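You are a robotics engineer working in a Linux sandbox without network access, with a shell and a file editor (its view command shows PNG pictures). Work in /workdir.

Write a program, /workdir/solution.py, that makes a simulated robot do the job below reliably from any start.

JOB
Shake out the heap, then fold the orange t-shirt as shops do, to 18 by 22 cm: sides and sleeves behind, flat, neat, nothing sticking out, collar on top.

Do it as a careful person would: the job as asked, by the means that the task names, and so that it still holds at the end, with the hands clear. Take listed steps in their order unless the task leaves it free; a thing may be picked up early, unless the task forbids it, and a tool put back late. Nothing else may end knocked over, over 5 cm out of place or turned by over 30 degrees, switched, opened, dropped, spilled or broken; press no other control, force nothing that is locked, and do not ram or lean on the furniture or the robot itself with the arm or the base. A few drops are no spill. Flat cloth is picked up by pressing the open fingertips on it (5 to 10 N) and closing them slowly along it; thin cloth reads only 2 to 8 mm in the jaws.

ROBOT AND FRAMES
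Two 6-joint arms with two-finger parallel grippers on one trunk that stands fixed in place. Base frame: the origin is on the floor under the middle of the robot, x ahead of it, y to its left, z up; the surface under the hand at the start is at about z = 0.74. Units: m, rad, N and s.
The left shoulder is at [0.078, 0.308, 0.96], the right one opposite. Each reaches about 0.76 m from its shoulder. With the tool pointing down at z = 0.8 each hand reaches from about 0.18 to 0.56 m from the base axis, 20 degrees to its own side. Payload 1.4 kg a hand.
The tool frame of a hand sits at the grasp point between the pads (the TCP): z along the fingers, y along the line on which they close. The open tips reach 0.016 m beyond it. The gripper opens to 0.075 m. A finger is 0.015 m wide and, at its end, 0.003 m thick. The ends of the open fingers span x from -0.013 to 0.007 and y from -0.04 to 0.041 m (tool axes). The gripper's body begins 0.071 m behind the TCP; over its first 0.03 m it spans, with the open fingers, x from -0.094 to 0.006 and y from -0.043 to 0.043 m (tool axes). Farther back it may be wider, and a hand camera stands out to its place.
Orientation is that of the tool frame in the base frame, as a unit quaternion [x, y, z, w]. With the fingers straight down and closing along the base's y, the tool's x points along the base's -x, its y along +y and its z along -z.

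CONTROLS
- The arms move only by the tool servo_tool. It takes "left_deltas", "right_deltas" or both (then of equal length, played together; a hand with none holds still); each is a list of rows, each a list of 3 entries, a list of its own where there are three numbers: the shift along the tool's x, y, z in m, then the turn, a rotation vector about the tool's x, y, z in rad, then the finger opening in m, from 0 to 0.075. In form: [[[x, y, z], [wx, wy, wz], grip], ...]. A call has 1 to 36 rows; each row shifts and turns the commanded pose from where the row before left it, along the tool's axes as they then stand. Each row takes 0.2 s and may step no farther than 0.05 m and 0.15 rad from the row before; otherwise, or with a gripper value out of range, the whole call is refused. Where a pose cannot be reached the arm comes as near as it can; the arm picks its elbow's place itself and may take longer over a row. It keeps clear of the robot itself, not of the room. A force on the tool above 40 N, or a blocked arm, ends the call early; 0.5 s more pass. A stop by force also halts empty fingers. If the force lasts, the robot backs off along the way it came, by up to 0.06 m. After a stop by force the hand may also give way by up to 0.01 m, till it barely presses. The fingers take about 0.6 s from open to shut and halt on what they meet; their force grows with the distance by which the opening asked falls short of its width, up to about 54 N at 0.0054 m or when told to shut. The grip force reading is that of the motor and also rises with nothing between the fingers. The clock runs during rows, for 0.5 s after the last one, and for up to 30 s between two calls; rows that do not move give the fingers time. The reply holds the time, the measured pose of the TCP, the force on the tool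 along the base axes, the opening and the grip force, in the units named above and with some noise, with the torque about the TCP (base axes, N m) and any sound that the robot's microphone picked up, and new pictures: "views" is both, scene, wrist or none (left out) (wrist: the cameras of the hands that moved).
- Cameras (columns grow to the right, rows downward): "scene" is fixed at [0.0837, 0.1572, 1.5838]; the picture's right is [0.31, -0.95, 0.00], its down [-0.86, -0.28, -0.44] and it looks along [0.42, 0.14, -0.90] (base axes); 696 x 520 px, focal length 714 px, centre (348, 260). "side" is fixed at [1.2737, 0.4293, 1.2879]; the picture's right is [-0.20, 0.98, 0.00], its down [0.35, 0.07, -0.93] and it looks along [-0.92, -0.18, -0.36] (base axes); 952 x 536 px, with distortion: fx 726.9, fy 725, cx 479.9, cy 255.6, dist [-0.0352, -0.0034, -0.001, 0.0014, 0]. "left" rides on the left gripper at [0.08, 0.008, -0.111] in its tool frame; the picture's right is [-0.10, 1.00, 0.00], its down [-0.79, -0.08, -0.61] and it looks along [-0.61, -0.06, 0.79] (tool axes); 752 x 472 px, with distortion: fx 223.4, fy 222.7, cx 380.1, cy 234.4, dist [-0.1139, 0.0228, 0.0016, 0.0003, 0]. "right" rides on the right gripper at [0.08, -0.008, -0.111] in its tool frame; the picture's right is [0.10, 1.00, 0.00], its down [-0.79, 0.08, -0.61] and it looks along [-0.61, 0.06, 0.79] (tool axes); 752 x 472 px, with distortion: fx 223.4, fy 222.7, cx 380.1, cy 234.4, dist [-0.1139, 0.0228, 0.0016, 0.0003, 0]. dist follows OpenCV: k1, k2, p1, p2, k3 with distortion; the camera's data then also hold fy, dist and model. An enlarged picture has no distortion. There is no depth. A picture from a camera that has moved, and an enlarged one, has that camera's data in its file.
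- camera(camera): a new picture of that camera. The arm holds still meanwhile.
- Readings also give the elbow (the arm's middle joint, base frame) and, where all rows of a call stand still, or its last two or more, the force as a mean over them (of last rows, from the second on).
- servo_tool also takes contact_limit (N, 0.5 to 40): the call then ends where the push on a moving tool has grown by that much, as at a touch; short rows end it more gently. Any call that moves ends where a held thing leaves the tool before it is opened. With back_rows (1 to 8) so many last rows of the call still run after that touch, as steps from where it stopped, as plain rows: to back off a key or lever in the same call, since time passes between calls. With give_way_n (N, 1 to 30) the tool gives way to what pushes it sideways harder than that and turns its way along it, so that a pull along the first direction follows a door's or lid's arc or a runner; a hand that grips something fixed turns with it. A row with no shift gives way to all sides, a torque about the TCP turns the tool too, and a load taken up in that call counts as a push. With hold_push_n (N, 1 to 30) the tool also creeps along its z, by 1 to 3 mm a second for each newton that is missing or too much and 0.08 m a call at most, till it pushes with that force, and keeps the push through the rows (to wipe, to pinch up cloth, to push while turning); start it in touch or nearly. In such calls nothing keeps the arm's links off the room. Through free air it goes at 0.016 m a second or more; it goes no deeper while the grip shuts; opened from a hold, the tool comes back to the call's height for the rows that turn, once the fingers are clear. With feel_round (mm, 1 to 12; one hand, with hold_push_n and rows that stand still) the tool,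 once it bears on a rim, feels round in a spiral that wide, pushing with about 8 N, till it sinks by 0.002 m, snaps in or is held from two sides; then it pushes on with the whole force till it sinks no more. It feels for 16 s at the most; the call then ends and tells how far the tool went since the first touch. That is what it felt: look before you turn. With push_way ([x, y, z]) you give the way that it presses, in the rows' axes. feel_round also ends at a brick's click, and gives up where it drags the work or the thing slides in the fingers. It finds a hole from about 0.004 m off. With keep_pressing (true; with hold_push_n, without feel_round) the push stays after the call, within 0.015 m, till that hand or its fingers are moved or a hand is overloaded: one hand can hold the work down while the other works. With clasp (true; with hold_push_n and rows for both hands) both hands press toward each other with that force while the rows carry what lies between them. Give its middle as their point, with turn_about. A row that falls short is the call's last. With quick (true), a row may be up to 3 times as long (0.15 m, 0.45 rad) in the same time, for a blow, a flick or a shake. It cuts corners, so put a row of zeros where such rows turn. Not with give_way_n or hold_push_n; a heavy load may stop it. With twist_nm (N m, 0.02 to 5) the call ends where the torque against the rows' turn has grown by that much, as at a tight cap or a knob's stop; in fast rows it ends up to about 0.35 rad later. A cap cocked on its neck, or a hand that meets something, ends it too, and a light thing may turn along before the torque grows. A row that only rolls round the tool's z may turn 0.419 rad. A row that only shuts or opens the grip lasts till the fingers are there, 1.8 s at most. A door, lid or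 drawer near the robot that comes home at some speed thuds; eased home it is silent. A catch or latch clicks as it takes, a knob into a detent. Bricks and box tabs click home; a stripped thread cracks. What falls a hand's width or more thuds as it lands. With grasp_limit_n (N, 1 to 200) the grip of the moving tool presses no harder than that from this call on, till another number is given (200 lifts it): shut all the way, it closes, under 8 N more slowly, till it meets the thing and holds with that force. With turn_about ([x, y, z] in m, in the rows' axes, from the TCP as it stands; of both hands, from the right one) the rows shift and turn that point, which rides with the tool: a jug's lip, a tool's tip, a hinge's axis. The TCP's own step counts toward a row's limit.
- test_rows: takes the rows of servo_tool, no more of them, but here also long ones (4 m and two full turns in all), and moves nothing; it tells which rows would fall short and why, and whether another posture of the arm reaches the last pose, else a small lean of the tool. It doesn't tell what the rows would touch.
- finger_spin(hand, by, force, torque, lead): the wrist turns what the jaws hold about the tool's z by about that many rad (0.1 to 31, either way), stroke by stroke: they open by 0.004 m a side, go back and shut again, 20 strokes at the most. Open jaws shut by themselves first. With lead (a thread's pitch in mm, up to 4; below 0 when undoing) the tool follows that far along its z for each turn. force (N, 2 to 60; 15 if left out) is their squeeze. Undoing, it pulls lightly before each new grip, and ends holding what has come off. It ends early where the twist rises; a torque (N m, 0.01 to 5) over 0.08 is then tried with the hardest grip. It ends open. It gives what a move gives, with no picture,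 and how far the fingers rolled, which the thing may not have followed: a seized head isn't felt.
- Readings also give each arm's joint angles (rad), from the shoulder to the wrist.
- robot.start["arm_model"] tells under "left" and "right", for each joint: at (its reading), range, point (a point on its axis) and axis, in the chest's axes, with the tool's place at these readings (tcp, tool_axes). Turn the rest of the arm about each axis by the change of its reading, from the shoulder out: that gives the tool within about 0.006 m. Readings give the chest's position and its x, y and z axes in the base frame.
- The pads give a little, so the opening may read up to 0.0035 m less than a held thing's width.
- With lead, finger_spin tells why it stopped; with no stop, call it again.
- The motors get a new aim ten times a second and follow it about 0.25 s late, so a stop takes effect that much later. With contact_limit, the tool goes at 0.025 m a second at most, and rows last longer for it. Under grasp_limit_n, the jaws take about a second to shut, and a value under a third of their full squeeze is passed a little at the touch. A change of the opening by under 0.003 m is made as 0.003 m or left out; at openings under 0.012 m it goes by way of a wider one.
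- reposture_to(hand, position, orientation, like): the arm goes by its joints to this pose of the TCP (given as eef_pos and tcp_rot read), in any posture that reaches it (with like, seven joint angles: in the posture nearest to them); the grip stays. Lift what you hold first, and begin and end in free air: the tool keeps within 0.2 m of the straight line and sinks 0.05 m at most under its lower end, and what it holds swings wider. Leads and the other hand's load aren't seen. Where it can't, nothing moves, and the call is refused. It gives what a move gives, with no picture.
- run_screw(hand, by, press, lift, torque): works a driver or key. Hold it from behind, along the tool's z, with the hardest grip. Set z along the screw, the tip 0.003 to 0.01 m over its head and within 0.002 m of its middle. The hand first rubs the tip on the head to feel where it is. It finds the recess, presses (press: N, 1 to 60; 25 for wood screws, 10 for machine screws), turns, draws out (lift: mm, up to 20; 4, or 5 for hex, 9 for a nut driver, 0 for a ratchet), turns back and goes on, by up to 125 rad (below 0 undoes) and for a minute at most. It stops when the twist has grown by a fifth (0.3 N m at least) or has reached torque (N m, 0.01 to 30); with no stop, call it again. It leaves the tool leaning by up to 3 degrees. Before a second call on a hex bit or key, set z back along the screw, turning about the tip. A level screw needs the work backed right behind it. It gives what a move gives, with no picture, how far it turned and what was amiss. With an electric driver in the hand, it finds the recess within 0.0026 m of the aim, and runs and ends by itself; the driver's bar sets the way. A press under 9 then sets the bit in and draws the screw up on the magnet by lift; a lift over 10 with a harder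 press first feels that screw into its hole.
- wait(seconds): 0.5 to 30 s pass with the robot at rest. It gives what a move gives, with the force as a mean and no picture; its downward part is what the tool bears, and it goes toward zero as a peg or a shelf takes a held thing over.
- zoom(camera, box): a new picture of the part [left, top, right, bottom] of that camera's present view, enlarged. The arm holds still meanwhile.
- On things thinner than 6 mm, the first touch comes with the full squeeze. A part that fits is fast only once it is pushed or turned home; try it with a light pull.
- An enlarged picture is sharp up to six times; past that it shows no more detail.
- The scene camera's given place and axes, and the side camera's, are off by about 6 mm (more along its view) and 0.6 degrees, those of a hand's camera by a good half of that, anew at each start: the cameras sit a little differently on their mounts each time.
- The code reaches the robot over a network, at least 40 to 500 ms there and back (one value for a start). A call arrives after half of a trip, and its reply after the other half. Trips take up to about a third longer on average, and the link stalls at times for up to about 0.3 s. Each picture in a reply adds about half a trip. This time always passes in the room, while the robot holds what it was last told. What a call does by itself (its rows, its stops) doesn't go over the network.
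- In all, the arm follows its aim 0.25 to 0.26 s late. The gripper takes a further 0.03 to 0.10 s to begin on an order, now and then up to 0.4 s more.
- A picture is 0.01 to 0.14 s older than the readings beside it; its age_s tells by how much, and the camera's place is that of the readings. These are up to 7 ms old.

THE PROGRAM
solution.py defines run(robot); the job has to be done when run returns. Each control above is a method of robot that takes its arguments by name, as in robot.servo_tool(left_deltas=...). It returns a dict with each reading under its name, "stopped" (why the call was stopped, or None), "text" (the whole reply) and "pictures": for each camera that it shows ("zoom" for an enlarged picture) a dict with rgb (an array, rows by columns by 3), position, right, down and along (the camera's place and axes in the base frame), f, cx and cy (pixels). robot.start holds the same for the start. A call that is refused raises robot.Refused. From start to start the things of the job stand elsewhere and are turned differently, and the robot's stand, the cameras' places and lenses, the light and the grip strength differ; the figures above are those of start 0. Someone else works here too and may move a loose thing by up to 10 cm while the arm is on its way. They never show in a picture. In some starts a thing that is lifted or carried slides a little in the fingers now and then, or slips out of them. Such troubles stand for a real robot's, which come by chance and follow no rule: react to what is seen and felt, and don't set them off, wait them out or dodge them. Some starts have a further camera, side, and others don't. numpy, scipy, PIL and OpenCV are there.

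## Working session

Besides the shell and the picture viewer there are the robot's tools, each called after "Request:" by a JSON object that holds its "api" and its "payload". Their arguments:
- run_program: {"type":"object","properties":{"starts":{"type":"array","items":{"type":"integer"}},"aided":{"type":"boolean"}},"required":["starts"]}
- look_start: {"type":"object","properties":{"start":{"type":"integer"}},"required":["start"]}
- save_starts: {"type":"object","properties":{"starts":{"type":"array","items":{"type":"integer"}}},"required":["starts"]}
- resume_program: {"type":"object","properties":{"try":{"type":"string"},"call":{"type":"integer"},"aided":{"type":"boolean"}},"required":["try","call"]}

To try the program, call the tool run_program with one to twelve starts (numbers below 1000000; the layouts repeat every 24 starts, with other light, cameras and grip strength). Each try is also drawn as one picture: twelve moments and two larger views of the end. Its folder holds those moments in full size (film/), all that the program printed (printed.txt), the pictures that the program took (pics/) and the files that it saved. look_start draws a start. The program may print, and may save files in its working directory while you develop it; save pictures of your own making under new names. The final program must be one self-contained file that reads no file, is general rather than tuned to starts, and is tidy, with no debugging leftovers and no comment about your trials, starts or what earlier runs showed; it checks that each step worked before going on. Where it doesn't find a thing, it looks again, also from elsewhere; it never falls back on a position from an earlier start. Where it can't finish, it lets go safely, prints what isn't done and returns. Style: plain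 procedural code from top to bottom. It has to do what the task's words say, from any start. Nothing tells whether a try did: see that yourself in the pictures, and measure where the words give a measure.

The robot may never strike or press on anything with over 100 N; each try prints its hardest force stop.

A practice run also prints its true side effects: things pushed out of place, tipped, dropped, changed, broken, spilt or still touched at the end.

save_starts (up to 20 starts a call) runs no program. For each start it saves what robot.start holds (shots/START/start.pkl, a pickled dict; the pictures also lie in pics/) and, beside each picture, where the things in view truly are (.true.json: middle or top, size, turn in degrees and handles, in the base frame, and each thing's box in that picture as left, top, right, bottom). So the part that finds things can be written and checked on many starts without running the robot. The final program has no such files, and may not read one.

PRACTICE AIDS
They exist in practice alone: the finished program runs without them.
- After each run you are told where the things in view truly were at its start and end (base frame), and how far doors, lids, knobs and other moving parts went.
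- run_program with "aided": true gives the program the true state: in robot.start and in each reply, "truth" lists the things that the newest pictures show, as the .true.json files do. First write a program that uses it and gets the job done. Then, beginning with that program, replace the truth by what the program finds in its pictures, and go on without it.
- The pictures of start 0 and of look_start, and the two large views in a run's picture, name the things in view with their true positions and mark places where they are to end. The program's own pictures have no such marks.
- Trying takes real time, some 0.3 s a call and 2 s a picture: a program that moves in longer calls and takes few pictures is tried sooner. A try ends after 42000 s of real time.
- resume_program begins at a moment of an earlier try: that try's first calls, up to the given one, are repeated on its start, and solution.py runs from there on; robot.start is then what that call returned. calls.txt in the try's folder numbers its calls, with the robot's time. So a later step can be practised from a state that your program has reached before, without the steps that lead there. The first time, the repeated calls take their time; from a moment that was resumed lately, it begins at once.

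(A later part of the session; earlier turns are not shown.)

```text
     right [ 0.3  -0.1   1.05] err [-0.0001  0.0001  0.0027] [ 0.008 -0.007 -0.01 ] F [0.7, 0.2, 1.5] 0.075 0.1
[] rows 17 t 34.4 real 11.5  
     left [0.3  0.4  0.98] err [-0.0013  0.0009  0.003 ] [ 0.002 -0.008 -0.   ] F [-0.4, -0.5, 0.7] 0.075 0.2
     right [ 0.3  -0.1   0.98] err [-0.0006  0.0004  0.0011] [ 0.008 -0.002  0.006] F [0.7, 1.6, 1.2] 0.075 0.0

start 3: the program ran to its end; ended at 39 s after 13 calls; force stops 0; side effects: none; picture: runs/007_start3/film.png
truly, at the start (base frame, m): orange t-shirt middle [0.367, 0.351, 0.772], its own corners (two of the hem, then the upper outer ends) [[0.446, 0.355, 0.741], [0.374, 0.346, 0.741], [0.318, 0.449, 0.741], [0.422, 0.274, 0.741]], the middle of its top edge [0.283, 0.373, 0.745], 20% lying open; red mailer left inner wall middle [0.29, -0.158, 0.741], turned to 0.0 degrees (shut 90.0, open 0.0); red mailer left wall top middle [0.29, -0.193, 0.741], turned to 0.0 degrees (shut 90.0, open 0.0); red mailer left outer wall middle [0.29, -0.229, 0.741], turned to -0.0 degrees (shut 90.0, open 0.0); red mailer left front ear middle [0.205, -0.241, 0.741], turned to -0.0 degrees (shut 90.0, open 0.0); red mailer left back ear middle [0.375, -0.241, 0.741], turned to 0.0 degrees (shut 90.0, open 0.0); enamel basin middle [0.62, 0.03, 0.78], turned -86.0 degrees; red mailer left lid wing middle [0.461, -0.249, 0.741], turned to 0.0 degrees (shut 90.0, open 0.0); red mailer middle [0.29, -0.35, 0.741], turned -90.0 degrees
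truly, at the end (base frame, m): orange t-shirt middle [0.367, 0.351, 0.772], its own corners (two of the hem, then the upper outer ends) [[0.446, 0.355, 0.741], [0.374, 0.346, 0.741], [0.318, 0.449, 0.741], [0.422, 0.274, 0.741]], the middle of its top edge [0.283, 0.373, 0.745], 20% lying open; red mailer left inner wall middle [0.29, -0.158, 0.741], turned to 0.0 degrees (shut 90.0, open 0.0); red mailer left wall top middle [0.29, -0.193, 0.741], turned to 0.0 degrees (shut 90.0, open 0.0); red mailer left outer wall middle [0.29, -0.229, 0.741], turned to -0.0 degrees (shut 90.0, open 0.0); red mailer left back ear middle [0.375, -0.241, 0.741], turned to 0.0 degrees (shut 90.0, open 0.0); red mailer left front ear middle [0.205, -0.241, 0.741], turned to -0.0 degrees (shut 90.0, open 0.0); red mailer left lid wing middle [0.461, -0.249, 0.741], turned to 0.0 degrees (shut 90.0, open 0.0); red mailer middle [0.29, -0.35, 0.741], turned -90.0 degrees; red mailer back wall middle [0.377, -0.35, 0.741], turned to -0.0 degrees (shut 90.0, open 0.0); red mailer front wall middle [0.204, -0.35, 0.741], turned to 0.0 degrees (shut 90.0, open 0.0); red mailer lid middle [0.461, -0.35, 0.741], turned to -0.0 degrees (shut 90.0, open 0.0); enamel basin middle [0.62, 0.03, 0.78], turned -86.0 degrees; red mailer tuck flap middle [0.543, -0.35, 0.741], turned to -0.0 degrees (shut 90.0, open 0.0); red mailer right back ear middle [0.375, -0.459, 0.741], turned to 0.0 degrees (shut 90.0, open 0.0); red mailer right outer wall middle [0.29, -0.471, 0.741], turned to -0.0 degrees (shut 90.0, open 0.0); red mailer right front ear middle [0.205, -0.459, 0.741], turned to -0.0 degrees (shut 90.0, open 0.0)
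truly, parts that move: red mailer left inner wall turns from 90 (shut) to 0 (open) degrees: 0 at the start, 0 to 0 on the way, 0 at the end; red mailer left wall top turns from 90 (shut) to 0 (open) degrees: 0 at the start, 0 to 0 on the way, 0 at the end; red mailer left outer wall turns from 90 (shut) to 0 (open) degrees: -0 at the start, -0 to -0 on the way, -0 at the end; red mailer left front ear turns from 90 (shut) to 0 (open) degrees: -0 at the start, -0 to -0 on the way, -0 at the end; red mailer left back ear turns from 90 (shut) to 0 (open) degrees: 0 at the start, 0 to 0 on the way, 0 at the end; red mailer left lid wing turns from 90 (shut) to 0 (open) degrees: 0 at the start, 0 to 0 on the way, 0 at the end; red mailer back wall turns from 90 (shut) to 0 (open) degrees: -0 at the start, -0 to -0 on the way, -0 at the end; red mailer front wall turns from 90 (shut) to 0 (open) degrees: 0 at the start, 0 to 0 on the way, 0 at the end
2.5] 0.075 0.0
[] rows 5 t 7.3 real 6.0  
     left [0.42 0.45 0.93] err [ 0.     -0.0012  0.0015] [0.004 0.004 0.002] F [-4.3, -1.9, -1.8] 0.075 0.2
     right [ 0.42 -0.1   0.9 ] err [-0.0018 -0.0011  0.0007] [-0.001 -0.001 -0.001] F [-4.3, -3.4, -2.0] 0.075 0.1
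[] rows 6 t 9.6 real 6.7  
     left [0.5 0.4 0.9] err [-0.001   0.0016  0.0013] [ 0.001 -0.001 -0.001] F [-2.6, 0.0, -1.3] 0.075 0.0
     right [0.28 0.05 0.88] err [ 0.001   0.0009 -0.0005] [-0.006 -0.001 -0.004] F [-0.9, -1.0, -0.7] 0.075 0.1
[] rows 22 t 15.0 real 13.4  
     left [0.3  0.45 0.93] err [0.0006 0.0008 0.0004] [-0.004  0.003 -0.012] F [-1.0, 0.0, -0.4] 0.075 0.1
     right [ 0.3  -0.25  0.93] err [ 0.      0.0004 -0.0021] [0.004 0.002 0.006] F [2.8, 2.0, -0.4] 0.075 0.1
[] rows 10 t 18.0 real 8.9  
     left [0.36 0.32 1.1 ] err [ 0.0001  0.0011 -0.0025] [-0.005  0.007  0.005] F [-1.4, 0.1, -3.1] 0.075 0.1
     right [ 0.36 -0.15  1.1 ] err [ 0.0019 -0.003   0.0002] [-0.    0.   -0.01] F [-3.2, -1.7, -3.0] 0.075 0.0
[] rows 10 t 21.0 real 9.0  
     left [0.4  0.15 0.93] err [-0.0039  0.0033  0.    ] [ 0.004 -0.004 -0.006] F [-5.2, 2.4, -2.1] 0.075 0.0
     right [ 0.3  -0.2   0.85] err [0.0033 0.0003 0.0009] [ 0.011 -0.006 -0.011] F [-0.4, -0.4, 0.9] 0.075 0.0
[] rows 7 t 23.4 real 7.6  
     left [0.3  0.2  0.93] err [-0.0017  0.0001 -0.0016] [0.002 0.006 0.005] F [3.0, -1.3, 1.2] 0.075 0.0
     right [ 0.3  -0.1   0.85] err [ 0.     -0.002   0.0003] [ 0.006 -0.004  0.004] F [-2.0, -2.9, -0.7] 0.075 0.0
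[] rows 8 t 26.3 real 7.9  
     left [0.5  0.3  0.92] err [-0.0046 -0.0015  0.0013] [ 0.001  0.001 -0.01 ] F [-2.4, 0.3, 0.5] 0.075 0.0
     right [0.36 0.   0.92] err [ 0.0017 -0.0033 -0.0005] [ 0.005 -0.001 -0.004] F [3.3, 3.1, 1.0] 0.075 0.1
[] rows 17 t 30.7 real 10.0  
     left [0.3  0.33 1.2 ] err [ 0.0005  0.0008 -0.0013] [-0.009  0.005  0.001] F [-0.6, 0.8, -2.5] 0.075 0.1
     right [ 0.3 -0.1  1.2] err [ 0.0008 -0.0006 -0.0046] [-0.001  0.013 -0.006] F [-0.5, -1.4, -3.4] 0.075 0.1
[] rows 9 t 33.5 real 9.1  
     left [0.27 0.5  1.05] err [-0.0006 -0.0007 -0.0008] [ 0.004 -0.    -0.01 ] F [0.0, -1.6, 0.0] 0.075 0.0
     right [ 0.3  -0.1   1.05] err [0.0011 0.0001 0.0019] [ 0.011 -0.011 -0.003] F [1.8, 0.7, 1.9] 0.075 0.0
[] rows 17 t 38.0 real 10.8  
     left [0.3  0.4  0.98] err [-0.0011  0.0016  0.0023] [-0.004 -0.004 -0.008] F [0.1, 0.7, 0.4] 0.075 0.1
     right [ 0.3  -0.1   0.98] err [0.     0.0004 0.0013] [ 0.008 -0.004  0.008] F [-0.5, 0.4, 0.9] 0.075 0.1

start 6: the program ran to its end; ended at 34 s after 13 calls; force stops 0; side effects: none; picture: runs/007_start6/film.png
truly, at the start (base frame, m): orange t-shirt middle [0.373, 0.319, 0.772], its own corners (two of the hem, then the upper outer ends) [[0.294, 0.315, 0.741], [0.366, 0.324, 0.741], [0.422, 0.221, 0.741], [0.318, 0.396, 0.741]], the middle of its top edge [0.457, 0.297, 0.745], 21% lying open; red mailer left inner wall middle [0.29, -0.208, 0.741], turned to 0.0 degrees (shut 90.0, open 0.0); red mailer left wall top middle [0.29, -0.243, 0.741], turned to 0.0 degrees (shut 90.0, open 0.0); red mailer left outer wall middle [0.29, -0.279, 0.741], turned to -0.0 degrees (shut 90.0, open 0.0); enamel basin middle [0.61, -0.006, 0.78], turned -83.0 degrees; red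 mailer left front ear middle [0.205, -0.291, 0.741], turned to -0.0 degrees (shut 90.0, open 0.0); red mailer left back ear middle [0.375, -0.291, 0.741], turned to 0.0 degrees (shut 90.0, open 0.0)
truly, at the end (base frame, m): orange t-shirt middle [0.373, 0.319, 0.772], its own corners (two of the hem, then the upper outer ends) [[0.294, 0.315, 0.741], [0.366, 0.324, 0.741], [0.422, 0.221, 0.741], [0.318, 0.396, 0.741]], the middle of its top edge [0.457, 0.297, 0.745], 21% lying open; red mailer left inner wall middle [0.29, -0.208, 0.741], turned to 0.0 degrees (shut 90.0, open 0.0); red mailer left wall top middle [0.29, -0.243, 0.741], turned to 0.0 degrees (shut 90.0, open 0.0); red mailer left outer wall middle [0.29, -0.279, 0.741], turned to -0.0 degrees (shut 90.0, open 0.0); red mailer left back ear middle [0.375, -0.291, 0.741], turned to 0.0 degrees (shut 90.0, open 0.0); red mailer left front ear middle [0.205, -0.291, 0.741], turned to -0.0 degrees (shut 90.0, open 0.0); red mailer left lid wing middle [0.461, -0.299, 0.741], turned to 0.0 degrees (shut 90.0, open 0.0); red mailer middle [0.29, -0.4, 0.741], turned -90.0 degrees; enamel basin middle [0.61, -0.006, 0.78], turned -83.0 degrees; red mailer back wall middle [0.377, -0.4, 0.741], turned to -0.0 degrees (shut 90.0, open 0.0); red mailer front wall middle [0.204, -0.4, 0.741], turned to 0.0 degrees (shut 90.0, open 0.0); red mailer lid middle [0.461, -0.4, 0.741], turned to -0.0 degrees (shut 90.0, open 0.0)
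truly, parts that move: red mailer left inner wall turns from 90 (shut) to 0 (open) degrees: 0 at the start, 0 to 0 on the way, 0 at the end; red mailer left wall top turns from 90 (shut) to 0 (open) degrees: 0 at the start, 0 to 0 on the way, 0 at the end; red mailer left outer wall turns from 90 (shut) to 0 (open) degrees: -0 at the start, -0 to -0 on the way, -0 at the end; red mailer left front ear turns from 90 (shut) to 0 (open) degrees: -0 at the start, -0 to -0 on the way, -0 at the end; red mailer left back ear turns from 90 (shut) to 0 (open) degrees: 0 at the start, 0 to 0 on the way, 0 at the end; red mailer left lid wing turns from 90 (shut) to 0 (open) degrees: 0 at the start, 0 to 0 on the way, 0 at the end; red mailer back wall turns from 90 (shut) to 0 (open) degrees: -0 at the start, -0 to -0 on the way, -0 at the end; red mailer front wall turns from 90 (shut) to 0 (open) degrees: 0 at the start, 0 to 0 on the way, 0 at the end

[] rows 5 t 6.6 real 6.6  
     left [0.42 0.45 0.93] err [-0.0009  0.0003  0.0016] [ 0.006 -0.003  0.002] F [-5.0, -1.4, -0.9] 0.075 0.1
     right [ 0.42 -0.1   0.9 ] err [-0.0026 -0.0009  0.0014] [-0.001 -0.001 -0.002] F [-3.6, -1.5, -0.5] 0.075 0.0
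[] rows 6 t 8.5 real 6.7  
     left [0.5 0.4 0.9] err [0.0006 0.0027 0.0026] [ 0.003 -0.003 -0.001] F [-5.8, -0.6, -2.0] 0.075 0.1
     right [0.28 0.05 0.88] err [ 0.0019 -0.0022 -0.0026] [-0.005  0.003  0.003] F [0.0, -0.8, 0.5] 0.075 0.1
[] rows 22 t 13.6 real 13.3  
     left [0.3  0.45 0.93] err [0.0011 0.0009 0.0012] [-0.    0.   -0.01] F [-1.5, -0.7, -1.0] 0.075 0.0
     right [ 0.3  -0.25  0.93] err [-0.0022  0.0011 -0.0027] [0.006 0.006 0.006] F [-0.3, -0.3, 0.4] 0.075 0.1
[] rows 10 t 16.2 real 7.7  
     left [0.36 0.32 1.1 ] err [ 0.0002  0.0006 -0.0027] [-0.004  0.007  0.007] F [-1.2, 0.3, -2.5] 0.075 0.0
     right [ 0.36 -0.15  1.1 ] err [-0.0009 -0.0028  0.0001] [ 0.006  0.003 -0.01 ] F [-1.6, -1.7, -2.6] 0.075 0.0
[] rows 10 t 18.9 real 8.2  
     left [0.4  0.15 0.93] err [-0.0003  0.0023  0.0012] [ 0.002 -0.01  -0.008] F [-4.3, 2.1, -1.2] 0.075 0.1
     right [ 0.3  -0.2   0.85] err [-0.0002  0.0004  0.0004] [ 0.014 -0.003 -0.008] F [-1.0, -0.3, 1.5] 0.075 0.0
[] rows 7 t 21.0 real 6.7  
     left [0.3  0.2  0.93] err [-0.0006  0.001   0.0001] [0.003 0.001 0.008] F [2.8, -1.0, 0.3] 0.075 0.1
     right [ 0.3  -0.1   0.85] err [-0.0001 -0.0021 -0.0012] [ 0.009 -0.001 -0.003] F [0.1, 0.3, -0.3] 0.075 0.1
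[] rows 8 t 23.2 real 7.2  
     left [0.5  0.3  0.92] err [-0.0045 -0.003   0.0022] [-0.003 -0.001 -0.007] F [-1.1, -0.5, -0.3] 0.075 0.1
     right [0.36 0.   0.92] err [-0.0016 -0.0016  0.0019] [ 0.004 -0.001  0.001] F [-2.6, -3.5, -1.7] 0.075 0.1
[] rows 17 t 27.3 real 11.4  
     left [0.3  0.33 1.2 ] err [-0.0003  0.0003  0.0006] [-0.007  0.004 -0.001] F [0.9, 0.2, 1.4] 0.075 0.0
     right [ 0.3 -0.1  1.2] err [ 0.0013 -0.0002 -0.003 ] [ 0.002  0.01  -0.004] F [2.1, 1.4, 4.3] 0.075 0.0
[] rows 9 t 29.8 real 7.7  
     left [0.27 0.5  1.05] err [-0.0017 -0.0005 -0.0002] [ 0.006 -0.001 -0.009] F [-1.8, -2.2, -1.5] 0.075 0.1
     right [ 0.3  -0.1   1.05] err [-0.0013 -0.0002  0.0027] [ 0.006 -0.009  0.003] F [-3.0, -1.3, -2.6] 0.075 0.0
[] rows 17 t 34.0 real 11.7  
     left [0.3  0.4  0.98] err [-0.0008  0.0004  0.0019] [-0.006 -0.006 -0.002] F [-0.7, -0.4, 0.3] 0.075 0.0
     right [ 0.3  -0.1   0.98] err [-0.0006  0.0009  0.001 ] [0.006 0.    0.008] F [-3.1, -2.3, -1.2] 0.075 0.0

start 7: the program ran to its end; ended at 36 s after 13 calls; force stops 0; side effects: none; picture: runs/007_start7/film.png
truly, at the start (base frame, m): orange t-shirt middle [0.367, 0.401, 0.772], its own corners (two of the hem, then the upper outer ends) [[0.446, 0.405, 0.741], [0.374, 0.396, 0.741], [0.318, 0.499, 0.741], [0.422, 0.324, 0.741]], the middle of its top edge [0.283, 0.423, 0.745], 20% lying open; red mailer left inner wall middle [0.29, -0.108, 0.741], turned to 0.0 degrees (shut 90.0, open 0.0); red mailer left wall top middle [0.29, -0.143, 0.741], turned to 0.0 degrees (shut 90.0, open 0.0); red mailer left outer wall middle [0.29, -0.179, 0.741], turned to -0.0 degrees (shut 90.0, open 0.0); red mailer left front ear middle [0.205, -0.191, 0.741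], turned to -0.0 degrees (shut 90.0, open 0.0); red mailer left back ear middle [0.375, -0.191, 0.741], turned to 0.0 degrees (shut 90.0, open 0.0); red mailer left lid wing middle [0.461, -0.199, 0.741], turned to 0.0 degrees (shut 90.0, open 0.0); enamel basin middle [0.61, 0.116, 0.78], turned -80.0 degrees; red mailer middle [0.29, -0.3, 0.741], turned -90.0 degrees; red mailer front wall middle [0.204, -0.3, 0.741], turned to 0.0 degrees (shut 90.0, open 0.0); red mailer back wall middle [0.377, -0.3, 0.741], turned to -0.0 degrees (shut 90.0, open 0.0)
truly, at the end (base frame, m): orange t-shirt middle [0.367, 0.401, 0.772], its own corners (two of the hem, then the upper outer ends) [[0.446, 0.405, 0.741], [0.374, 0.396, 0.741], [0.318, 0.499, 0.741], [0.422, 0.324, 0.741]], the middle of its top edge [0.283, 0.423, 0.745], 20% lying open; red mailer left inner wall middle [0.29, -0.108, 0.741], turned to 0.0 degrees (shut 90.0, open 0.0); red mailer left wall top middle [0.29, -0.143, 0.741], turned to 0.0 degrees (shut 90.0, open 0.0); red mailer left outer wall middle [0.29, -0.179, 0.741], turned to -0.0 degrees (shut 90.0, open 0.0); red mailer left back ear middle [0.375, -0.191, 0.741], turned to 0.0 degrees (shut 90.0, open 0.0); red mailer left front ear middle [0.205, -0.191, 0.741], turned to -0.0 degrees (shut 90.0, open 0.0); red mailer left lid wing middle [0.461, -0.199, 0.741], turned to 0.0 degrees (shut 90.0, open 0.0); red mailer middle [0.29, -0.3, 0.741], turned -90.0 degrees; red mailer back wall middle [0.377, -0.3, 0.741], turned to -0.0 degrees (shut 90.0, open 0.0); red mailer front wall middle [0.204, -0.3, 0.741], turned to 0.0 degrees (shut 90.0, open 0.0); red mailer lid middle [0.461, -0.3, 0.741], turned to -0.0 degrees (shut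 90.0, open 0.0); red mailer tuck flap middle [0.543, -0.3, 0.741], turned to -0.0 degrees (shut 90.0, open 0.0); red mailer right back ear middle [0.375, -0.409, 0.741], turned to 0.0 degrees (shut 90.0, open 0.0); red mailer right outer wall middle [0.29, -0.421, 0.741], turned to -0.0 degrees (shut 90.0, open 0.0); red mailer right front ear middle [0.205, -0.409, 0.741], turned to -0.0 degrees (shut 90.0, open 0.0); red mailer right lid wing middle [0.461, -0.401, 0.741], turned to 0.0 degrees (shut 90.0, open 0.0)
truly, parts that move: red mailer left inner wall turns from 90 (shut) to 0 (open) degrees: 0 at the start, 0 to 0 on the way, 0 at the end; red mailer left wall top turns from 90 (shut) to 0 (open) degrees: 0 at the start, 0 to 0 on the way, 0 at the end; red mailer left outer wall turns from 90 (shut) to 0 (open) degrees: -0 at the start, -0 to -0 on the way, -0 at the end; red mailer left front ear turns from 90 (shut) to 0 (open) degrees: -0 at the start, -0 to -0 on the way, -0 at the end; red mailer left back ear turns from 90 (shut) to 0 (open) degrees: 0 at the start, 0 to 0 on the way, 0 at the end; red mailer left lid wing turns from 90 (shut) to 0 (open) degrees: 0 at the start, 0 to 0 on the way, 0 at the end; red mailer front wall turns from 90 (shut) to 0 (open) degrees: 0 at the start, 0 to 0 on the way, 0 at the end; red mailer back wall turns from 90 (shut) to 0 (open) degrees: -0 at the start, -0 to -0 on the way, -0 at the end
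0.0
[] rows 5 t 6.9 real 6.4  
     left [0.42 0.45 0.93] err [-0.0045  0.0003  0.0021] [0.007 0.007 0.002] F [-4.0, -0.4, -1.5] 0.0749 0.0
     right [ 0.42 -0.1   0.9 ] err [-0.0023 -0.0008  0.0013] [-0.003  0.    -0.001] F [-4.6, -3.0, -0.7] 0.0749 0.1
[] rows 6 t 8.9 real 6.9  
     left [0.5 0.4 0.9] err [-0.0015  0.0016  0.0012] [ 0.004 -0.001  0.001] F [-5.7, 0.0, -1.2] 0.0749 0.0
     right [0.28 0.05 0.88] err [ 0.0006  0.0003 -0.0012] [-0.003  0.001  0.002] F [2.4, 3.6, 0.5] 0.0749 0.0
[] rows 22 t 14.2 real 12.1  
     left [0.3  0.45 0.93] err [ 0.001   0.0003 -0.0001] [-0.003  0.005 -0.007] F [1.3, 1.0, 0.1] 0.0749 0.1
     right [ 0.3  -0.25  0.93] err [-0.0009  0.0011 -0.0025] [0.008 0.008 0.01 ] F [-0.4, 0.2, -0.7] 0.0749 0.1
[] rows 10 t 17.2 real 8.5  
     left [0.36 0.32 1.1 ] err [ 0.0005  0.001  -0.0009] [-0.001  0.005  0.004] F [-0.6, 0.4, -1.7] 0.0749 0.0
     right [ 0.36 -0.15  1.1 ] err [ 0.0004 -0.0007 -0.0006] [ 0.005  0.003 -0.008] F [1.6, 1.1, 2.3] 0.0749 0.1
[] rows 10 t 20.0 real 8.4  
     left [0.4  0.15 0.93] err [-0.0023  0.003   0.0021] [ 0.006 -0.006 -0.006] F [-5.5, 2.1, -2.1] 0.0749 0.2
     right [ 0.3  -0.2   0.85] err [0.0022 0.0003 0.0016] [ 0.014 -0.003 -0.011] F [-1.1, -0.4, 1.5] 0.0749 0.0
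[] rows 7 t 22.2 real 7.5  
     left [0.3  0.2  0.93] err [0.0007 0.0005 0.0008] [0.003 0.003 0.005] F [2.2, -0.9, 0.3] 0.0749 0.0
     right [ 0.3  -0.1   0.85] err [ 0.0005 -0.0011 -0.0001] [0.006 0.002 0.001] F [-0.9, -0.1, 1.0] 0.0749 0.0
[] rows 8 t 24.7 real 7.3  
     left [0.5  0.3  0.92] err [-0.0056 -0.0004  0.0013] [ 0.001  0.005 -0.006] F [-0.1, 0.3, 1.4] 0.0749 0.1
     right [0.36 0.   0.92] err [ 0.0003 -0.0035 -0.0001] [0.003 0.    0.003] F [1.9, 1.6, 0.5] 0.0749 0.1
[] rows 17 t 28.9 real 10.2  
     left [0.3  0.33 1.2 ] err [ 0.0007 -0.0002 -0.0007] [-0.008  0.004  0.004] F [-0.6, 1.5, -4.8] 0.0749 0.0
     right [ 0.3 -0.1  1.2] err [ 0.0009  0.0001 -0.0037] [-0.001  0.01  -0.006] F [-0.8, -2.8, -6.0] 0.0749 0.1
[] rows 9 t 31.7 real 8.3  
     left [0.27 0.5  1.05] err [-0.0009 -0.001   0.0008] [ 0.001  0.001 -0.005] F [0.8, -0.2, 0.1] 0.0749 0.0
     right [ 0.3  -0.1   1.05] err [0.0008 0.     0.0033] [ 0.013 -0.013 -0.002] F [-1.8, -1.5, -0.7] 0.0749 0.0
[] rows 17 t 35.9 real 11.6  
     left [0.3  0.4  0.98] err [-0.0014  0.001   0.0029] [ 0.004 -0.004 -0.004] F [0.3, 2.3, 1.0] 0.0749 0.0
     right [ 0.3  -0.1   0.98] err [0.0001 0.0002 0.0007] [ 0.008 -0.006  0.006] F [2.4, 1.3, 0.4] 0.0749 0.2

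start 11: the program ran to its end; ended at 36 s after 13 calls; force stops 0; side effects: none; picture: runs/007_start11/film.png
truly, at the start (base frame, m): orange t-shirt middle [0.373, 0.319, 0.772], its own corners (two of the hem, then the upper outer ends) [[0.294, 0.315, 0.741], [0.366, 0.324, 0.741], [0.422, 0.221, 0.741], [0.318, 0.396, 0.741]], the middle of its top edge [0.457, 0.297, 0.745], 21% lying open; red mailer left back ear middle [0.375, -0.291, 0.741], turned to 0.0 degrees (shut 90.0, open 0.0); red mailer left lid wing middle [0.461, -0.299, 0.741], turned to 0.0 degrees (shut 90.0, open 0.0); red mailer back wall middle [0.377, -0.4, 0.741], turned to -0.0 degrees (shut 90.0, open 0.0); red mailer left outer wall middle [0.29, -0.279, 0.741], turned to -0.0 degrees (shut 90.0, open 0.0); red mailer lid middle [0.461, -0.4, 0.741], turned to -0.0 degrees (shut 90.0, open 0.0); red mailer left wall top middle [0.29, -0.243, 0.741], turned to 0.0 degrees (shut 90.0, open 0.0); red mailer left inner wall middle [0.29, -0.208, 0.741], turned to 0.0 degrees (shut 90.0, open 0.0); red mailer middle [0.29, -0.4, 0.741], turned -90.0 degrees; red mailer tuck flap middle [0.543, -0.4, 0.741], turned to -0.0 degrees (shut 90.0, open 0.0); red mailer left front ear middle [0.205, -0.291, 0.741], turned to -0.0 degrees (shut 90.0, open 0.0); red mailer right back ear middle [0.375, -0.509, 0.741], turned to 0.0 degrees (shut 90.0, open 0.0); red mailer right lid wing middle [0.461, -0.501, 0.741], turned to 0.0 degrees (shut 90.0, open 0.0); red mailer front wall middle [0.204, -0.4, 0.741], turned to 0.0 degrees (shut 90.0, open 0.0); red mailer right outer wall middle [0.29, -0.521, 0.741], turned to -0.0 degrees (shut 90.0, open 0.0); leaflet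 middle [0.679, -0.43, 0.873], turned -90.0 degrees
truly, at the end (base frame, m): orange t-shirt middle [0.373, 0.319, 0.772], its own corners (two of the hem, then the upper outer ends) [[0.294, 0.315, 0.741], [0.366, 0.324, 0.741], [0.422, 0.221, 0.741], [0.318, 0.396, 0.741]], the middle of its top edge [0.457, 0.297, 0.745], 21% lying open; red mailer left inner wall middle [0.29, -0.208, 0.741], turned to 0.0 degrees (shut 90.0, open 0.0); red mailer left wall top middle [0.29, -0.243, 0.741], turned to 0.0 degrees (shut 90.0, open 0.0); red mailer left outer wall middle [0.29, -0.279, 0.741], turned to -0.0 degrees (shut 90.0, open 0.0); red mailer left back ear middle [0.375, -0.291, 0.741], turned to 0.0 degrees (shut 90.0, open 0.0); red mailer left front ear middle [0.205, -0.291, 0.741], turned to -0.0 degrees (shut 90.0, open 0.0); red mailer left lid wing middle [0.461, -0.299, 0.741], turned to 0.0 degrees (shut 90.0, open 0.0); red mailer middle [0.29, -0.4, 0.741], turned -90.0 degrees; enamel basin middle [0.602, 0.005, 0.78], turned -85.0 degrees; red mailer back wall middle [0.377, -0.4, 0.741], turned to -0.0 degrees (shut 90.0, open 0.0); red mailer front wall middle [0.204, -0.4, 0.741], turned to 0.0 degrees (shut 90.0, open 0.0); red mailer lid middle [0.461, -0.4, 0.741], turned to -0.0 degrees (shut 90.0, open 0.0)
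truly, parts that move: red mailer left back ear turns from 90 (shut) to 0 (open) degrees: 0 at the start, 0 to 0 on the way, 0 at the end; red mailer left lid wing turns from 90 (shut) to 0 (open) degrees: 0 at the start, 0 to 0 on the way, 0 at the end; red mailer back wall turns from 90 (shut) to 0 (open) degrees: -0 at the start, -0 to -0 on the way, -0 at the end; red mailer left outer wall turns from 90 (shut) to 0 (open) degrees: -0 at the start, -0 to -0 on the way, -0 at the end; red mailer lid turns from 90 (shut) to 0 (open) degrees: -0 at the start, -0 to -0 on the way, -0 at the end; red mailer left wall top turns from 90 (shut) to 0 (open) degrees: 0 at the start, 0 to 0 on the way, 0 at the end; red mailer left inner wall turns from 90 (shut) to 0 (open) degrees: 0 at the start, 0 to 0 on the way, 0 at the end; red mailer tuck flap turns from 90 (shut) to 0 (open) degrees: -0 at the start, -0 to -0 on the way, -0 at the end
0.0
[] rows 5 t 7.3 real 5.7  
     left [0.42 0.45 0.93] err [-0.0041 -0.0008  0.0023] [0.006 0.    0.002] F [-3.6, -1.3, -2.4] 0.075 0.0
     right [ 0.42 -0.1   0.9 ] err [-0.0015 -0.0033  0.0037] [-0.    -0.003 -0.002] F [0.3, -0.2, 0.5] 0.075 0.1
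[] rows 6 t 9.2 real 6.8  
     left [0.5 0.4 0.9] err [-0.001   0.0028  0.0008] [ 0.003 -0.006  0.002] F [-4.5, -0.3, -0.3] 0.075 0.0
     right [0.28 0.05 0.88] err [ 0.0018 -0.0008 -0.0003] [-0.005 -0.006  0.001] F [3.4, 4.0, 0.4] 0.075 0.0
[] rows 22 t 14.4 real 11.7  
     left [0.3  0.45 0.93] err [-0.0009 -0.0006  0.0009] [ 0.001  0.003 -0.008] F [2.3, 0.9, 0.8] 0.075 0.0
     right [ 0.3  -0.25  0.93] err [-0.0014  0.0008 -0.0029] [0.004 0.004 0.008] F [-0.7, -0.1, -0.6] 0.075 0.0
[] rows 10 t 17.3 real 8.0  
     left [0.36 0.32 1.1 ] err [-0.0018  0.0004 -0.0002] [-0.004  0.005  0.007] F [1.1, 0.6, 0.7] 0.075 0.1
     right [ 0.36 -0.15  1.1 ] err [-0.0009 -0.0012  0.0006] [ 0.003  0.    -0.005] F [2.9, 0.8, 2.2] 0.075 0.1
[] rows 10 t 20.1 real 8.2  
     left [0.4  0.15 0.93] err [-0.0011  0.0026  0.0036] [ 0.002 -0.006 -0.002] F [-2.3, 1.4, -0.7] 0.075 0.1
     right [ 0.3  -0.2   0.85] err [0.0012 0.0005 0.0022] [ 0.007 -0.007 -0.008] F [-2.0, -1.5, 0.8] 0.075 0.0
[] rows 7 t 22.3 real 7.1  
     left [0.3  0.2  0.93] err [-0.0007 -0.0006  0.0009] [-0.     0.004  0.01 ] F [3.1, -0.7, 1.3] 0.075 0.1
     right [ 0.3  -0.1   0.85] err [-0.0013 -0.0016  0.0009] [ 0.004 -0.005  0.006] F [-0.3, -0.3, 0.1] 0.075 0.1
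[] rows 8 t 24.6 real 7.2  
     left [0.5  0.3  0.92] err [-0.0023 -0.0016  0.0011] [ 0.001  0.001 -0.01 ] F [-5.6, -0.4, -2.6] 0.075 0.0
     right [0.36 0.   0.92] err [-0.0006 -0.0023  0.0012] [ 0.002 -0.002  0.002] F [-3.7, -4.1, -2.2] 0.075 0.0
[] rows 17 t 28.8 real 10.3  
     left [0.3  0.33 1.2 ] err [-0.0007  0.0001  0.    ] [-0.008  0.002 -0.001] F [0.7, 1.5, -3.3] 0.075 0.1
     right [ 0.3 -0.1  1.2] err [ 0.0006 -0.0014 -0.003 ] [-0.001  0.01  -0.   ] F [0.0, -0.6, -1.5] 0.075 0.1
[] rows 9 t 31.5 real 8.5  
     left [0.27 0.5  1.05] err [-0.0009 -0.0011  0.0011] [ 0.003 -0.002 -0.007] F [-1.8, -3.0, -3.6] 0.075 0.1
     right [ 0.3  -0.1   1.05] err [ 0.0002 -0.0024  0.0012] [ 0.001 -0.005  0.   ] F [-2.1, -1.6, -3.7] 0.075 0.0
[] rows 17 t 35.7 real 9.7  
     left [0.3  0.4  0.98] err [-0.0001 -0.0003  0.0026] [-0.006 -0.008 -0.004] F [1.1, 1.2, 0.9] 0.075 0.0
     right [ 0.3  -0.1   0.98] err [-0.0003 -0.0002  0.0023] [ 0.008 -0.002  0.006] F [2.4, 2.5, 2.3] 0.075 0.0

start 16: the program ran to its end; ended at 40 s after 13 calls; force stops 0; side effects: none; picture: runs/007_start16/film.png
truly, at the start (base frame, m): orange t-shirt middle [0.473, 0.269, 0.772], its own corners (two of the hem, then the upper outer ends) [[0.394, 0.265, 0.741], [0.466, 0.273, 0.741], [0.522, 0.171, 0.741], [0.418, 0.346, 0.741]], the middle of its top edge [0.557, 0.247, 0.745], 21% lying open; red mailer left inner wall middle [0.39, -0.258, 0.741], turned to 0.0 degrees (shut 90.0, open 0.0); red mailer left wall top middle [0.39, -0.293, 0.741], turned to 0.0 degrees (shut 90.0, open 0.0); red mailer left front ear middle [0.305, -0.341, 0.741], turned to -0.0 degrees (shut 90.0, open 0.0); red mailer left outer wall middle [0.39, -0.329, 0.741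], turned to -0.0 degrees (shut 90.0, open 0.0)
truly, at the end (base frame, m): orange t-shirt middle [0.473, 0.269, 0.772], its own corners (two of the hem, then the upper outer ends) [[0.394, 0.265, 0.741], [0.466, 0.273, 0.741], [0.522, 0.171, 0.741], [0.418, 0.346, 0.741]], the middle of its top edge [0.557, 0.247, 0.745], 21% lying open; red mailer left inner wall middle [0.39, -0.258, 0.741], turned to 0.0 degrees (shut 90.0, open 0.0); red mailer left wall top middle [0.39, -0.293, 0.741], turned to 0.0 degrees (shut 90.0, open 0.0); red mailer left front ear middle [0.305, -0.341, 0.741], turned to -0.0 degrees (shut 90.0, open 0.0); red mailer left outer wall middle [0.39, -0.329, 0.741], turned to -0.0 degrees (shut 90.0, open 0.0); red mailer left back ear middle [0.475, -0.341, 0.741], turned to 0.0 degrees (shut 90.0, open 0.0); red mailer front wall middle [0.304, -0.45, 0.741], turned to 0.0 degrees (shut 90.0, open 0.0); red mailer left lid wing middle [0.561, -0.349, 0.741], turned to 0.0 degrees (shut 90.0, open 0.0); red mailer middle [0.39, -0.45, 0.741], turned -90.0 degrees
truly, parts that move: red mailer left inner wall turns from 90 (shut) to 0 (open) degrees: 0 at the start, 0 to 0 on the way, 0 at the end; red mailer left wall top turns from 90 (shut) to 0 (open) degrees: 0 at the start, 0 to 0 on the way, 0 at the end; red mailer left front ear turns from 90 (shut) to 0 (open) degrees: -0 at the start, -0 to -0 on the way, -0 at the end; red mailer left outer wall turns from 90 (shut) to 0 (open) degrees: -0 at the start, -0 to -0 on the way, -0 at the end; red mailer left back ear turns from 90 (shut) to 0 (open) degrees: 0 at the start, 0 to 0 on the way, 0 at the end; red mailer front wall turns from 90 (shut) to 0 (open) degrees: 0 at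 the start, 0 to 0 on the way, 0 at the end; red mailer left lid wing turns from 90 (shut) to 0 (open) degrees: 0 at the start, 0 to 0 on the way, 0 at the end; red mailer back wall turns from 90 (shut) to 0 (open) degrees: -0 at the start, -0 to -0 on the way, -0 at the end
.5, 0.9] 0.075 0.1
[] rows 5 t 7.6 real 6.9  
     left [0.42 0.45 0.93] err [-0.0021  0.0016  0.0011] [0.006 0.003 0.002] F [-1.9, 0.1, 0.1] 0.075 0.1
     right [ 0.42 -0.1   0.9 ] err [-0.0002 -0.0001  0.0022] [-0.    -0.003 -0.001] F [-5.7, -2.7, -0.8] 0.075 0.1
[] rows 6 t 10.1 real 7.7  
     left [0.5 0.4 0.9] err [ 0.      0.0029 -0.0001] [ 0.004 -0.004  0.002] F [-6.1, -1.0, -1.0] 0.075 0.0
     right [0.28 0.05 0.88] err [ 0.0001 -0.0019 -0.0017] [-0.009 -0.002  0.002] F [0.2, 1.3, 0.2] 0.075 0.0
[] rows 22 t 15.6 real 13.3  
     left [0.3  0.45 0.93] err [ 0.0009 -0.0006  0.0005] [-0.     0.004 -0.015] F [2.0, 1.1, 0.4] 0.075 0.0
     right [ 0.3  -0.25  0.93] err [-0.0016  0.0014 -0.0014] [0.004 0.006 0.006] F [-2.8, 1.1, -1.7] 0.075 0.0
[] rows 10 t 18.7 real 9.1  
     left [0.36 0.32 1.1 ] err [-0.0009  0.0012 -0.0003] [-0.     0.009  0.008] F [-1.4, -0.2, -3.1] 0.075 0.0
     right [ 0.36 -0.15  1.1 ] err [ 0.0013 -0.002  -0.0004] [ 0.002 -0.001 -0.01 ] F [-3.1, -0.6, -3.3] 0.075 0.1
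[] rows 10 t 21.8 real 8.5  
     left [0.4  0.15 0.93] err [-0.0016  0.0025  0.0016] [ 0.006 -0.008 -0.006] F [-4.5, 2.0, -1.5] 0.075 0.1
     right [ 0.3  -0.2   0.85] err [0.0014 0.0003 0.0026] [ 0.007 -0.004 -0.011] F [2.3, 1.7, 0.9] 0.075 0.1
[] rows 7 t 24.3 real 7.6  
     left [0.3  0.2  0.93] err [-0.0001  0.0012  0.0002] [0.004 0.005 0.01 ] F [2.6, -0.1, 1.4] 0.075 0.0
     right [ 0.3  -0.1   0.85] err [-0.0008 -0.0017  0.0005] [ 0.007 -0.001  0.007] F [-1.1, -1.5, 0.9] 0.075 0.1
[] rows 8 t 27.0 real 7.9  
     left [0.5  0.3  0.92] err [-0.0045 -0.0011  0.0003] [ 0.002  0.003 -0.014] F [-2.8, 1.5, 0.1] 0.075 0.1
     right [0.36 0.   0.92] err [ 0.0008 -0.0016  0.0007] [0.003 0.    0.003] F [0.5, 0.4, 0.5] 0.075 0.0
[] rows 17 t 31.6 real 11.8  
     left [0.3  0.33 1.2 ] err [-0.0011  0.0014 -0.0009] [-0.006  0.001  0.006] F [0.9, -1.2, 1.7] 0.075 0.1
     right [ 0.3 -0.1  1.2] err [ 0.0021 -0.0006 -0.0019] [ 0.002  0.012 -0.003] F [-1.5, -0.8, -4.0] 0.075 0.1
[] rows 9 t 34.6 real 8.6  
     left [0.27 0.5  1.05] err [0.0004 0.0001 0.0007] [ 0.008 -0.002 -0.013] F [-2.2, -2.6, -3.1] 0.075 0.0
     right [ 0.3  -0.1   1.05] err [0.0001 0.0001 0.0046] [ 0.005 -0.012 -0.005] F [-1.3, -0.6, -0.4] 0.075 0.1
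[] rows 17 t 39.1 real 12.2  
     left [0.3  0.4  0.98] err [-0.0005  0.0009  0.0028] [-0.002 -0.006 -0.006] F [1.3, 1.0, 0.3] 0.075 0.0
     right [ 0.3  -0.1   0.98] err [0.0004 0.0013 0.0029] [0.01  0.    0.008] F [-0.4, -0.6, 0.0] 0.075 0.0

start 20: the program ran to its end; ended at 34 s after 13 calls; force stops 0; side effects: none; picture: runs/007_start20/film.png
truly, at the start (base frame, m): orange t-shirt middle [0.367, 0.251, 0.772], its own corners (two of the hem, then the upper outer ends) [[0.446, 0.255, 0.741], [0.374, 0.246, 0.741], [0.318, 0.349, 0.741], [0.422, 0.174, 0.741]], the middle of its top edge [0.283, 0.273, 0.745], 20% lying open; red mailer left inner wall middle [0.29, -0.258, 0.741], turned to 0.0 degrees (shut 90.0, open 0.0); red mailer left wall top middle [0.29, -0.293, 0.741], turned to 0.0 degrees (shut 90.0, open 0.0); enamel basin middle [0.616, -0.065, 0.78], turned -86.0 degrees; red mailer left outer wall middle [0.29, -0.329, 0.741], turned to -0.0 degrees (shut 90.0, open 0.0)
truly, at the end (base frame, m): orange t-shirt middle [0.367, 0.251, 0.772], its own corners (two of the hem, then the upper outer ends) [[0.446, 0.255, 0.741], [0.374, 0.246, 0.741], [0.318, 0.349, 0.741], [0.422, 0.174, 0.741]], the middle of its top edge [0.283, 0.273, 0.745], 20% lying open; red mailer left inner wall middle [0.29, -0.258, 0.741], turned to 0.0 degrees (shut 90.0, open 0.0); red mailer left wall top middle [0.29, -0.293, 0.741], turned to 0.0 degrees (shut 90.0, open 0.0); red mailer left outer wall middle [0.29, -0.329, 0.741], turned to -0.0 degrees (shut 90.0, open 0.0); red mailer left back ear middle [0.375, -0.341, 0.741], turned to 0.0 degrees (shut 90.0, open 0.0); red mailer left front ear middle [0.205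, -0.341, 0.741], turned to -0.0 degrees (shut 90.0, open 0.0); red mailer left lid wing middle [0.461, -0.349, 0.741], turned to 0.0 degrees (shut 90.0, open 0.0); enamel basin middle [0.616, -0.065, 0.78], turned -86.0 degrees; red mailer middle [0.29, -0.45, 0.741], turned -90.0 degrees; red mailer back wall middle [0.377, -0.45, 0.741], turned to -0.0 degrees (shut 90.0, open 0.0); red mailer front wall middle [0.204, -0.45, 0.741], turned to 0.0 degrees (shut 90.0, open 0.0)
truly, parts that move: red mailer left inner wall turns from 90 (shut) to 0 (open) degrees: 0 at the start, 0 to 0 on the way, 0 at the end; red mailer left wall top turns from 90 (shut) to 0 (open) degrees: 0 at the start, 0 to 0 on the way, 0 at the end; red mailer left outer wall turns from 90 (shut) to 0 (open) degrees: -0 at the start, -0 to -0 on the way, -0 at the end; red mailer left back ear turns from 90 (shut) to 0 (open) degrees: 0 at the start, 0 to 0 on the way, 0 at the end; red mailer left front ear turns from 90 (shut) to 0 (open) degrees: -0 at the start, -0 to -0 on the way, -0 at the end; red mailer left lid wing turns from 90 (shut) to 0 (open) degrees: 0 at the start, 0 to 0 on the way, 0 at the end; red mailer back wall turns from 90 (shut) to 0 (open) degrees: -0 at the start, -0 to -0 on the way, -0 at the end; red mailer front wall turns from 90 (shut) to 0 (open) degrees: 0 at the start, 0 to 0 on the way, 0 at the end
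0.075 0.0
[] rows 5 t 6.6 real 6.4  
     left [0.42 0.45 0.93] err [-0.0027 -0.0015  0.0006] [ 0.001  0.004 -0.001] F [-2.4, -1.5, -1.1] 0.075 0.0
     right [ 0.42 -0.1   0.9 ] err [-0.0036  0.0003  0.0019] [-0.003  0.    -0.001] F [-6.2, -2.8, -2.0] 0.075 0.1
[] rows 6 t 8.5 real 7.0  
     left [0.5 0.4 0.9] err [-0.0011  0.001   0.0013] [ 0.001 -0.001 -0.001] F [-5.5, -0.7, -0.5] 0.075 0.0
     right [0.28 0.05 0.88] err [ 0.0007 -0.0019 -0.0018] [-0.015  0.002 -0.005] F [0.7, 0.9, 0.9] 0.075 0.1
[] rows 22 t 13.6 real 14.0  
     left [0.3  0.45 0.93] err [ 0.0013 -0.0005 -0.0001] [-0.003  0.005 -0.017] F [2.3, 1.7, 0.3] 0.075 0.0
     right [ 0.3  -0.25  0.93] err [-0.0009  0.0013 -0.0011] [0.002 0.002 0.004] F [2.0, 0.3, 0.8] 0.075 0.1
[] rows 10 t 16.2 real 9.7  
     left [0.36 0.32 1.1 ] err [ 0.0001  0.0015 -0.0037] [0.    0.009 0.006] F [-2.4, 0.5, -3.7] 0.075 0.0
     right [ 0.36 -0.15  1.1 ] err [-0.0002 -0.0014  0.0006] [ 0.003  0.001 -0.013] F [-3.7, -1.9, -3.5] 0.075 0.1
[] rows 10 t 18.9 real 7.4  
     left [0.4  0.15 0.93] err [-0.0028  0.0027  0.0018] [ 0.006 -0.008 -0.008] F [-2.0, 1.7, -0.5] 0.075 0.0
     right [ 0.3  -0.2   0.85] err [ 0.0015 -0.001   0.0027] [ 0.007 -0.004 -0.011] F [1.1, -0.5, 1.1] 0.075 0.1
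[] rows 7 t 21.0 real 7.4  
     left [0.3  0.2  0.93] err [0.0002 0.001  0.0009] [ 0.002 -0.001  0.005] F [2.7, -1.9, 2.0] 0.075 0.1
     right [ 0.3  -0.1   0.85] err [-0.0003 -0.0014  0.0001] [0.006 0.002 0.001] F [-3.5, -2.8, -0.4] 0.075 0.1
[] rows 8 t 23.3 real 7.5  
     left [0.5  0.3  0.92] err [-0.0037 -0.0019  0.001 ] [ 0.004  0.005 -0.012] F [-4.8, 0.2, -0.5] 0.075 0.0
     right [0.36 0.   0.92] err [ 0.001  -0.0026  0.0012] [ 0.004 -0.001  0.   ] F [2.3, 1.0, 0.7] 0.075 0.1
[] rows 17 t 27.5 real 12.1  
     left [0.3  0.33 1.2 ] err [0.0004 0.0002 0.001 ] [-0.009 -0.     0.002] F [0.3, 0.3, -0.2] 0.075 0.1
     right [ 0.3 -0.1  1.2] err [ 0.0009 -0.0009 -0.0022] [-0.     0.011 -0.009] F [-2.0, -1.4, -5.1] 0.075 0.0
[] rows 9 t 30.0 real 8.1  
     left [0.27 0.5  1.05] err [-0.0008  0.0004  0.0006] [ 0.003 -0.002 -0.011] F [-0.9, -2.1, -2.9] 0.075 0.1
     right [ 0.3  -0.1   1.05] err [ 0.0006 -0.0003  0.0028] [ 0.006 -0.01  -0.007] F [2.4, 2.0, 2.3] 0.075 0.0
[] rows 17 t 34.1 real 11.0  
     left [0.3  0.4  0.98] err [-0.0005  0.0011  0.0025] [ 0.    -0.008 -0.006] F [1.4, 0.1, 2.2] 0.075 0.0
     right [ 0.3  -0.1   0.98] err [-0.0005  0.001   0.003 ] [ 0.008 -0.006  0.008] F [-0.5, 0.7, 1.6] 0.075 0.0
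```

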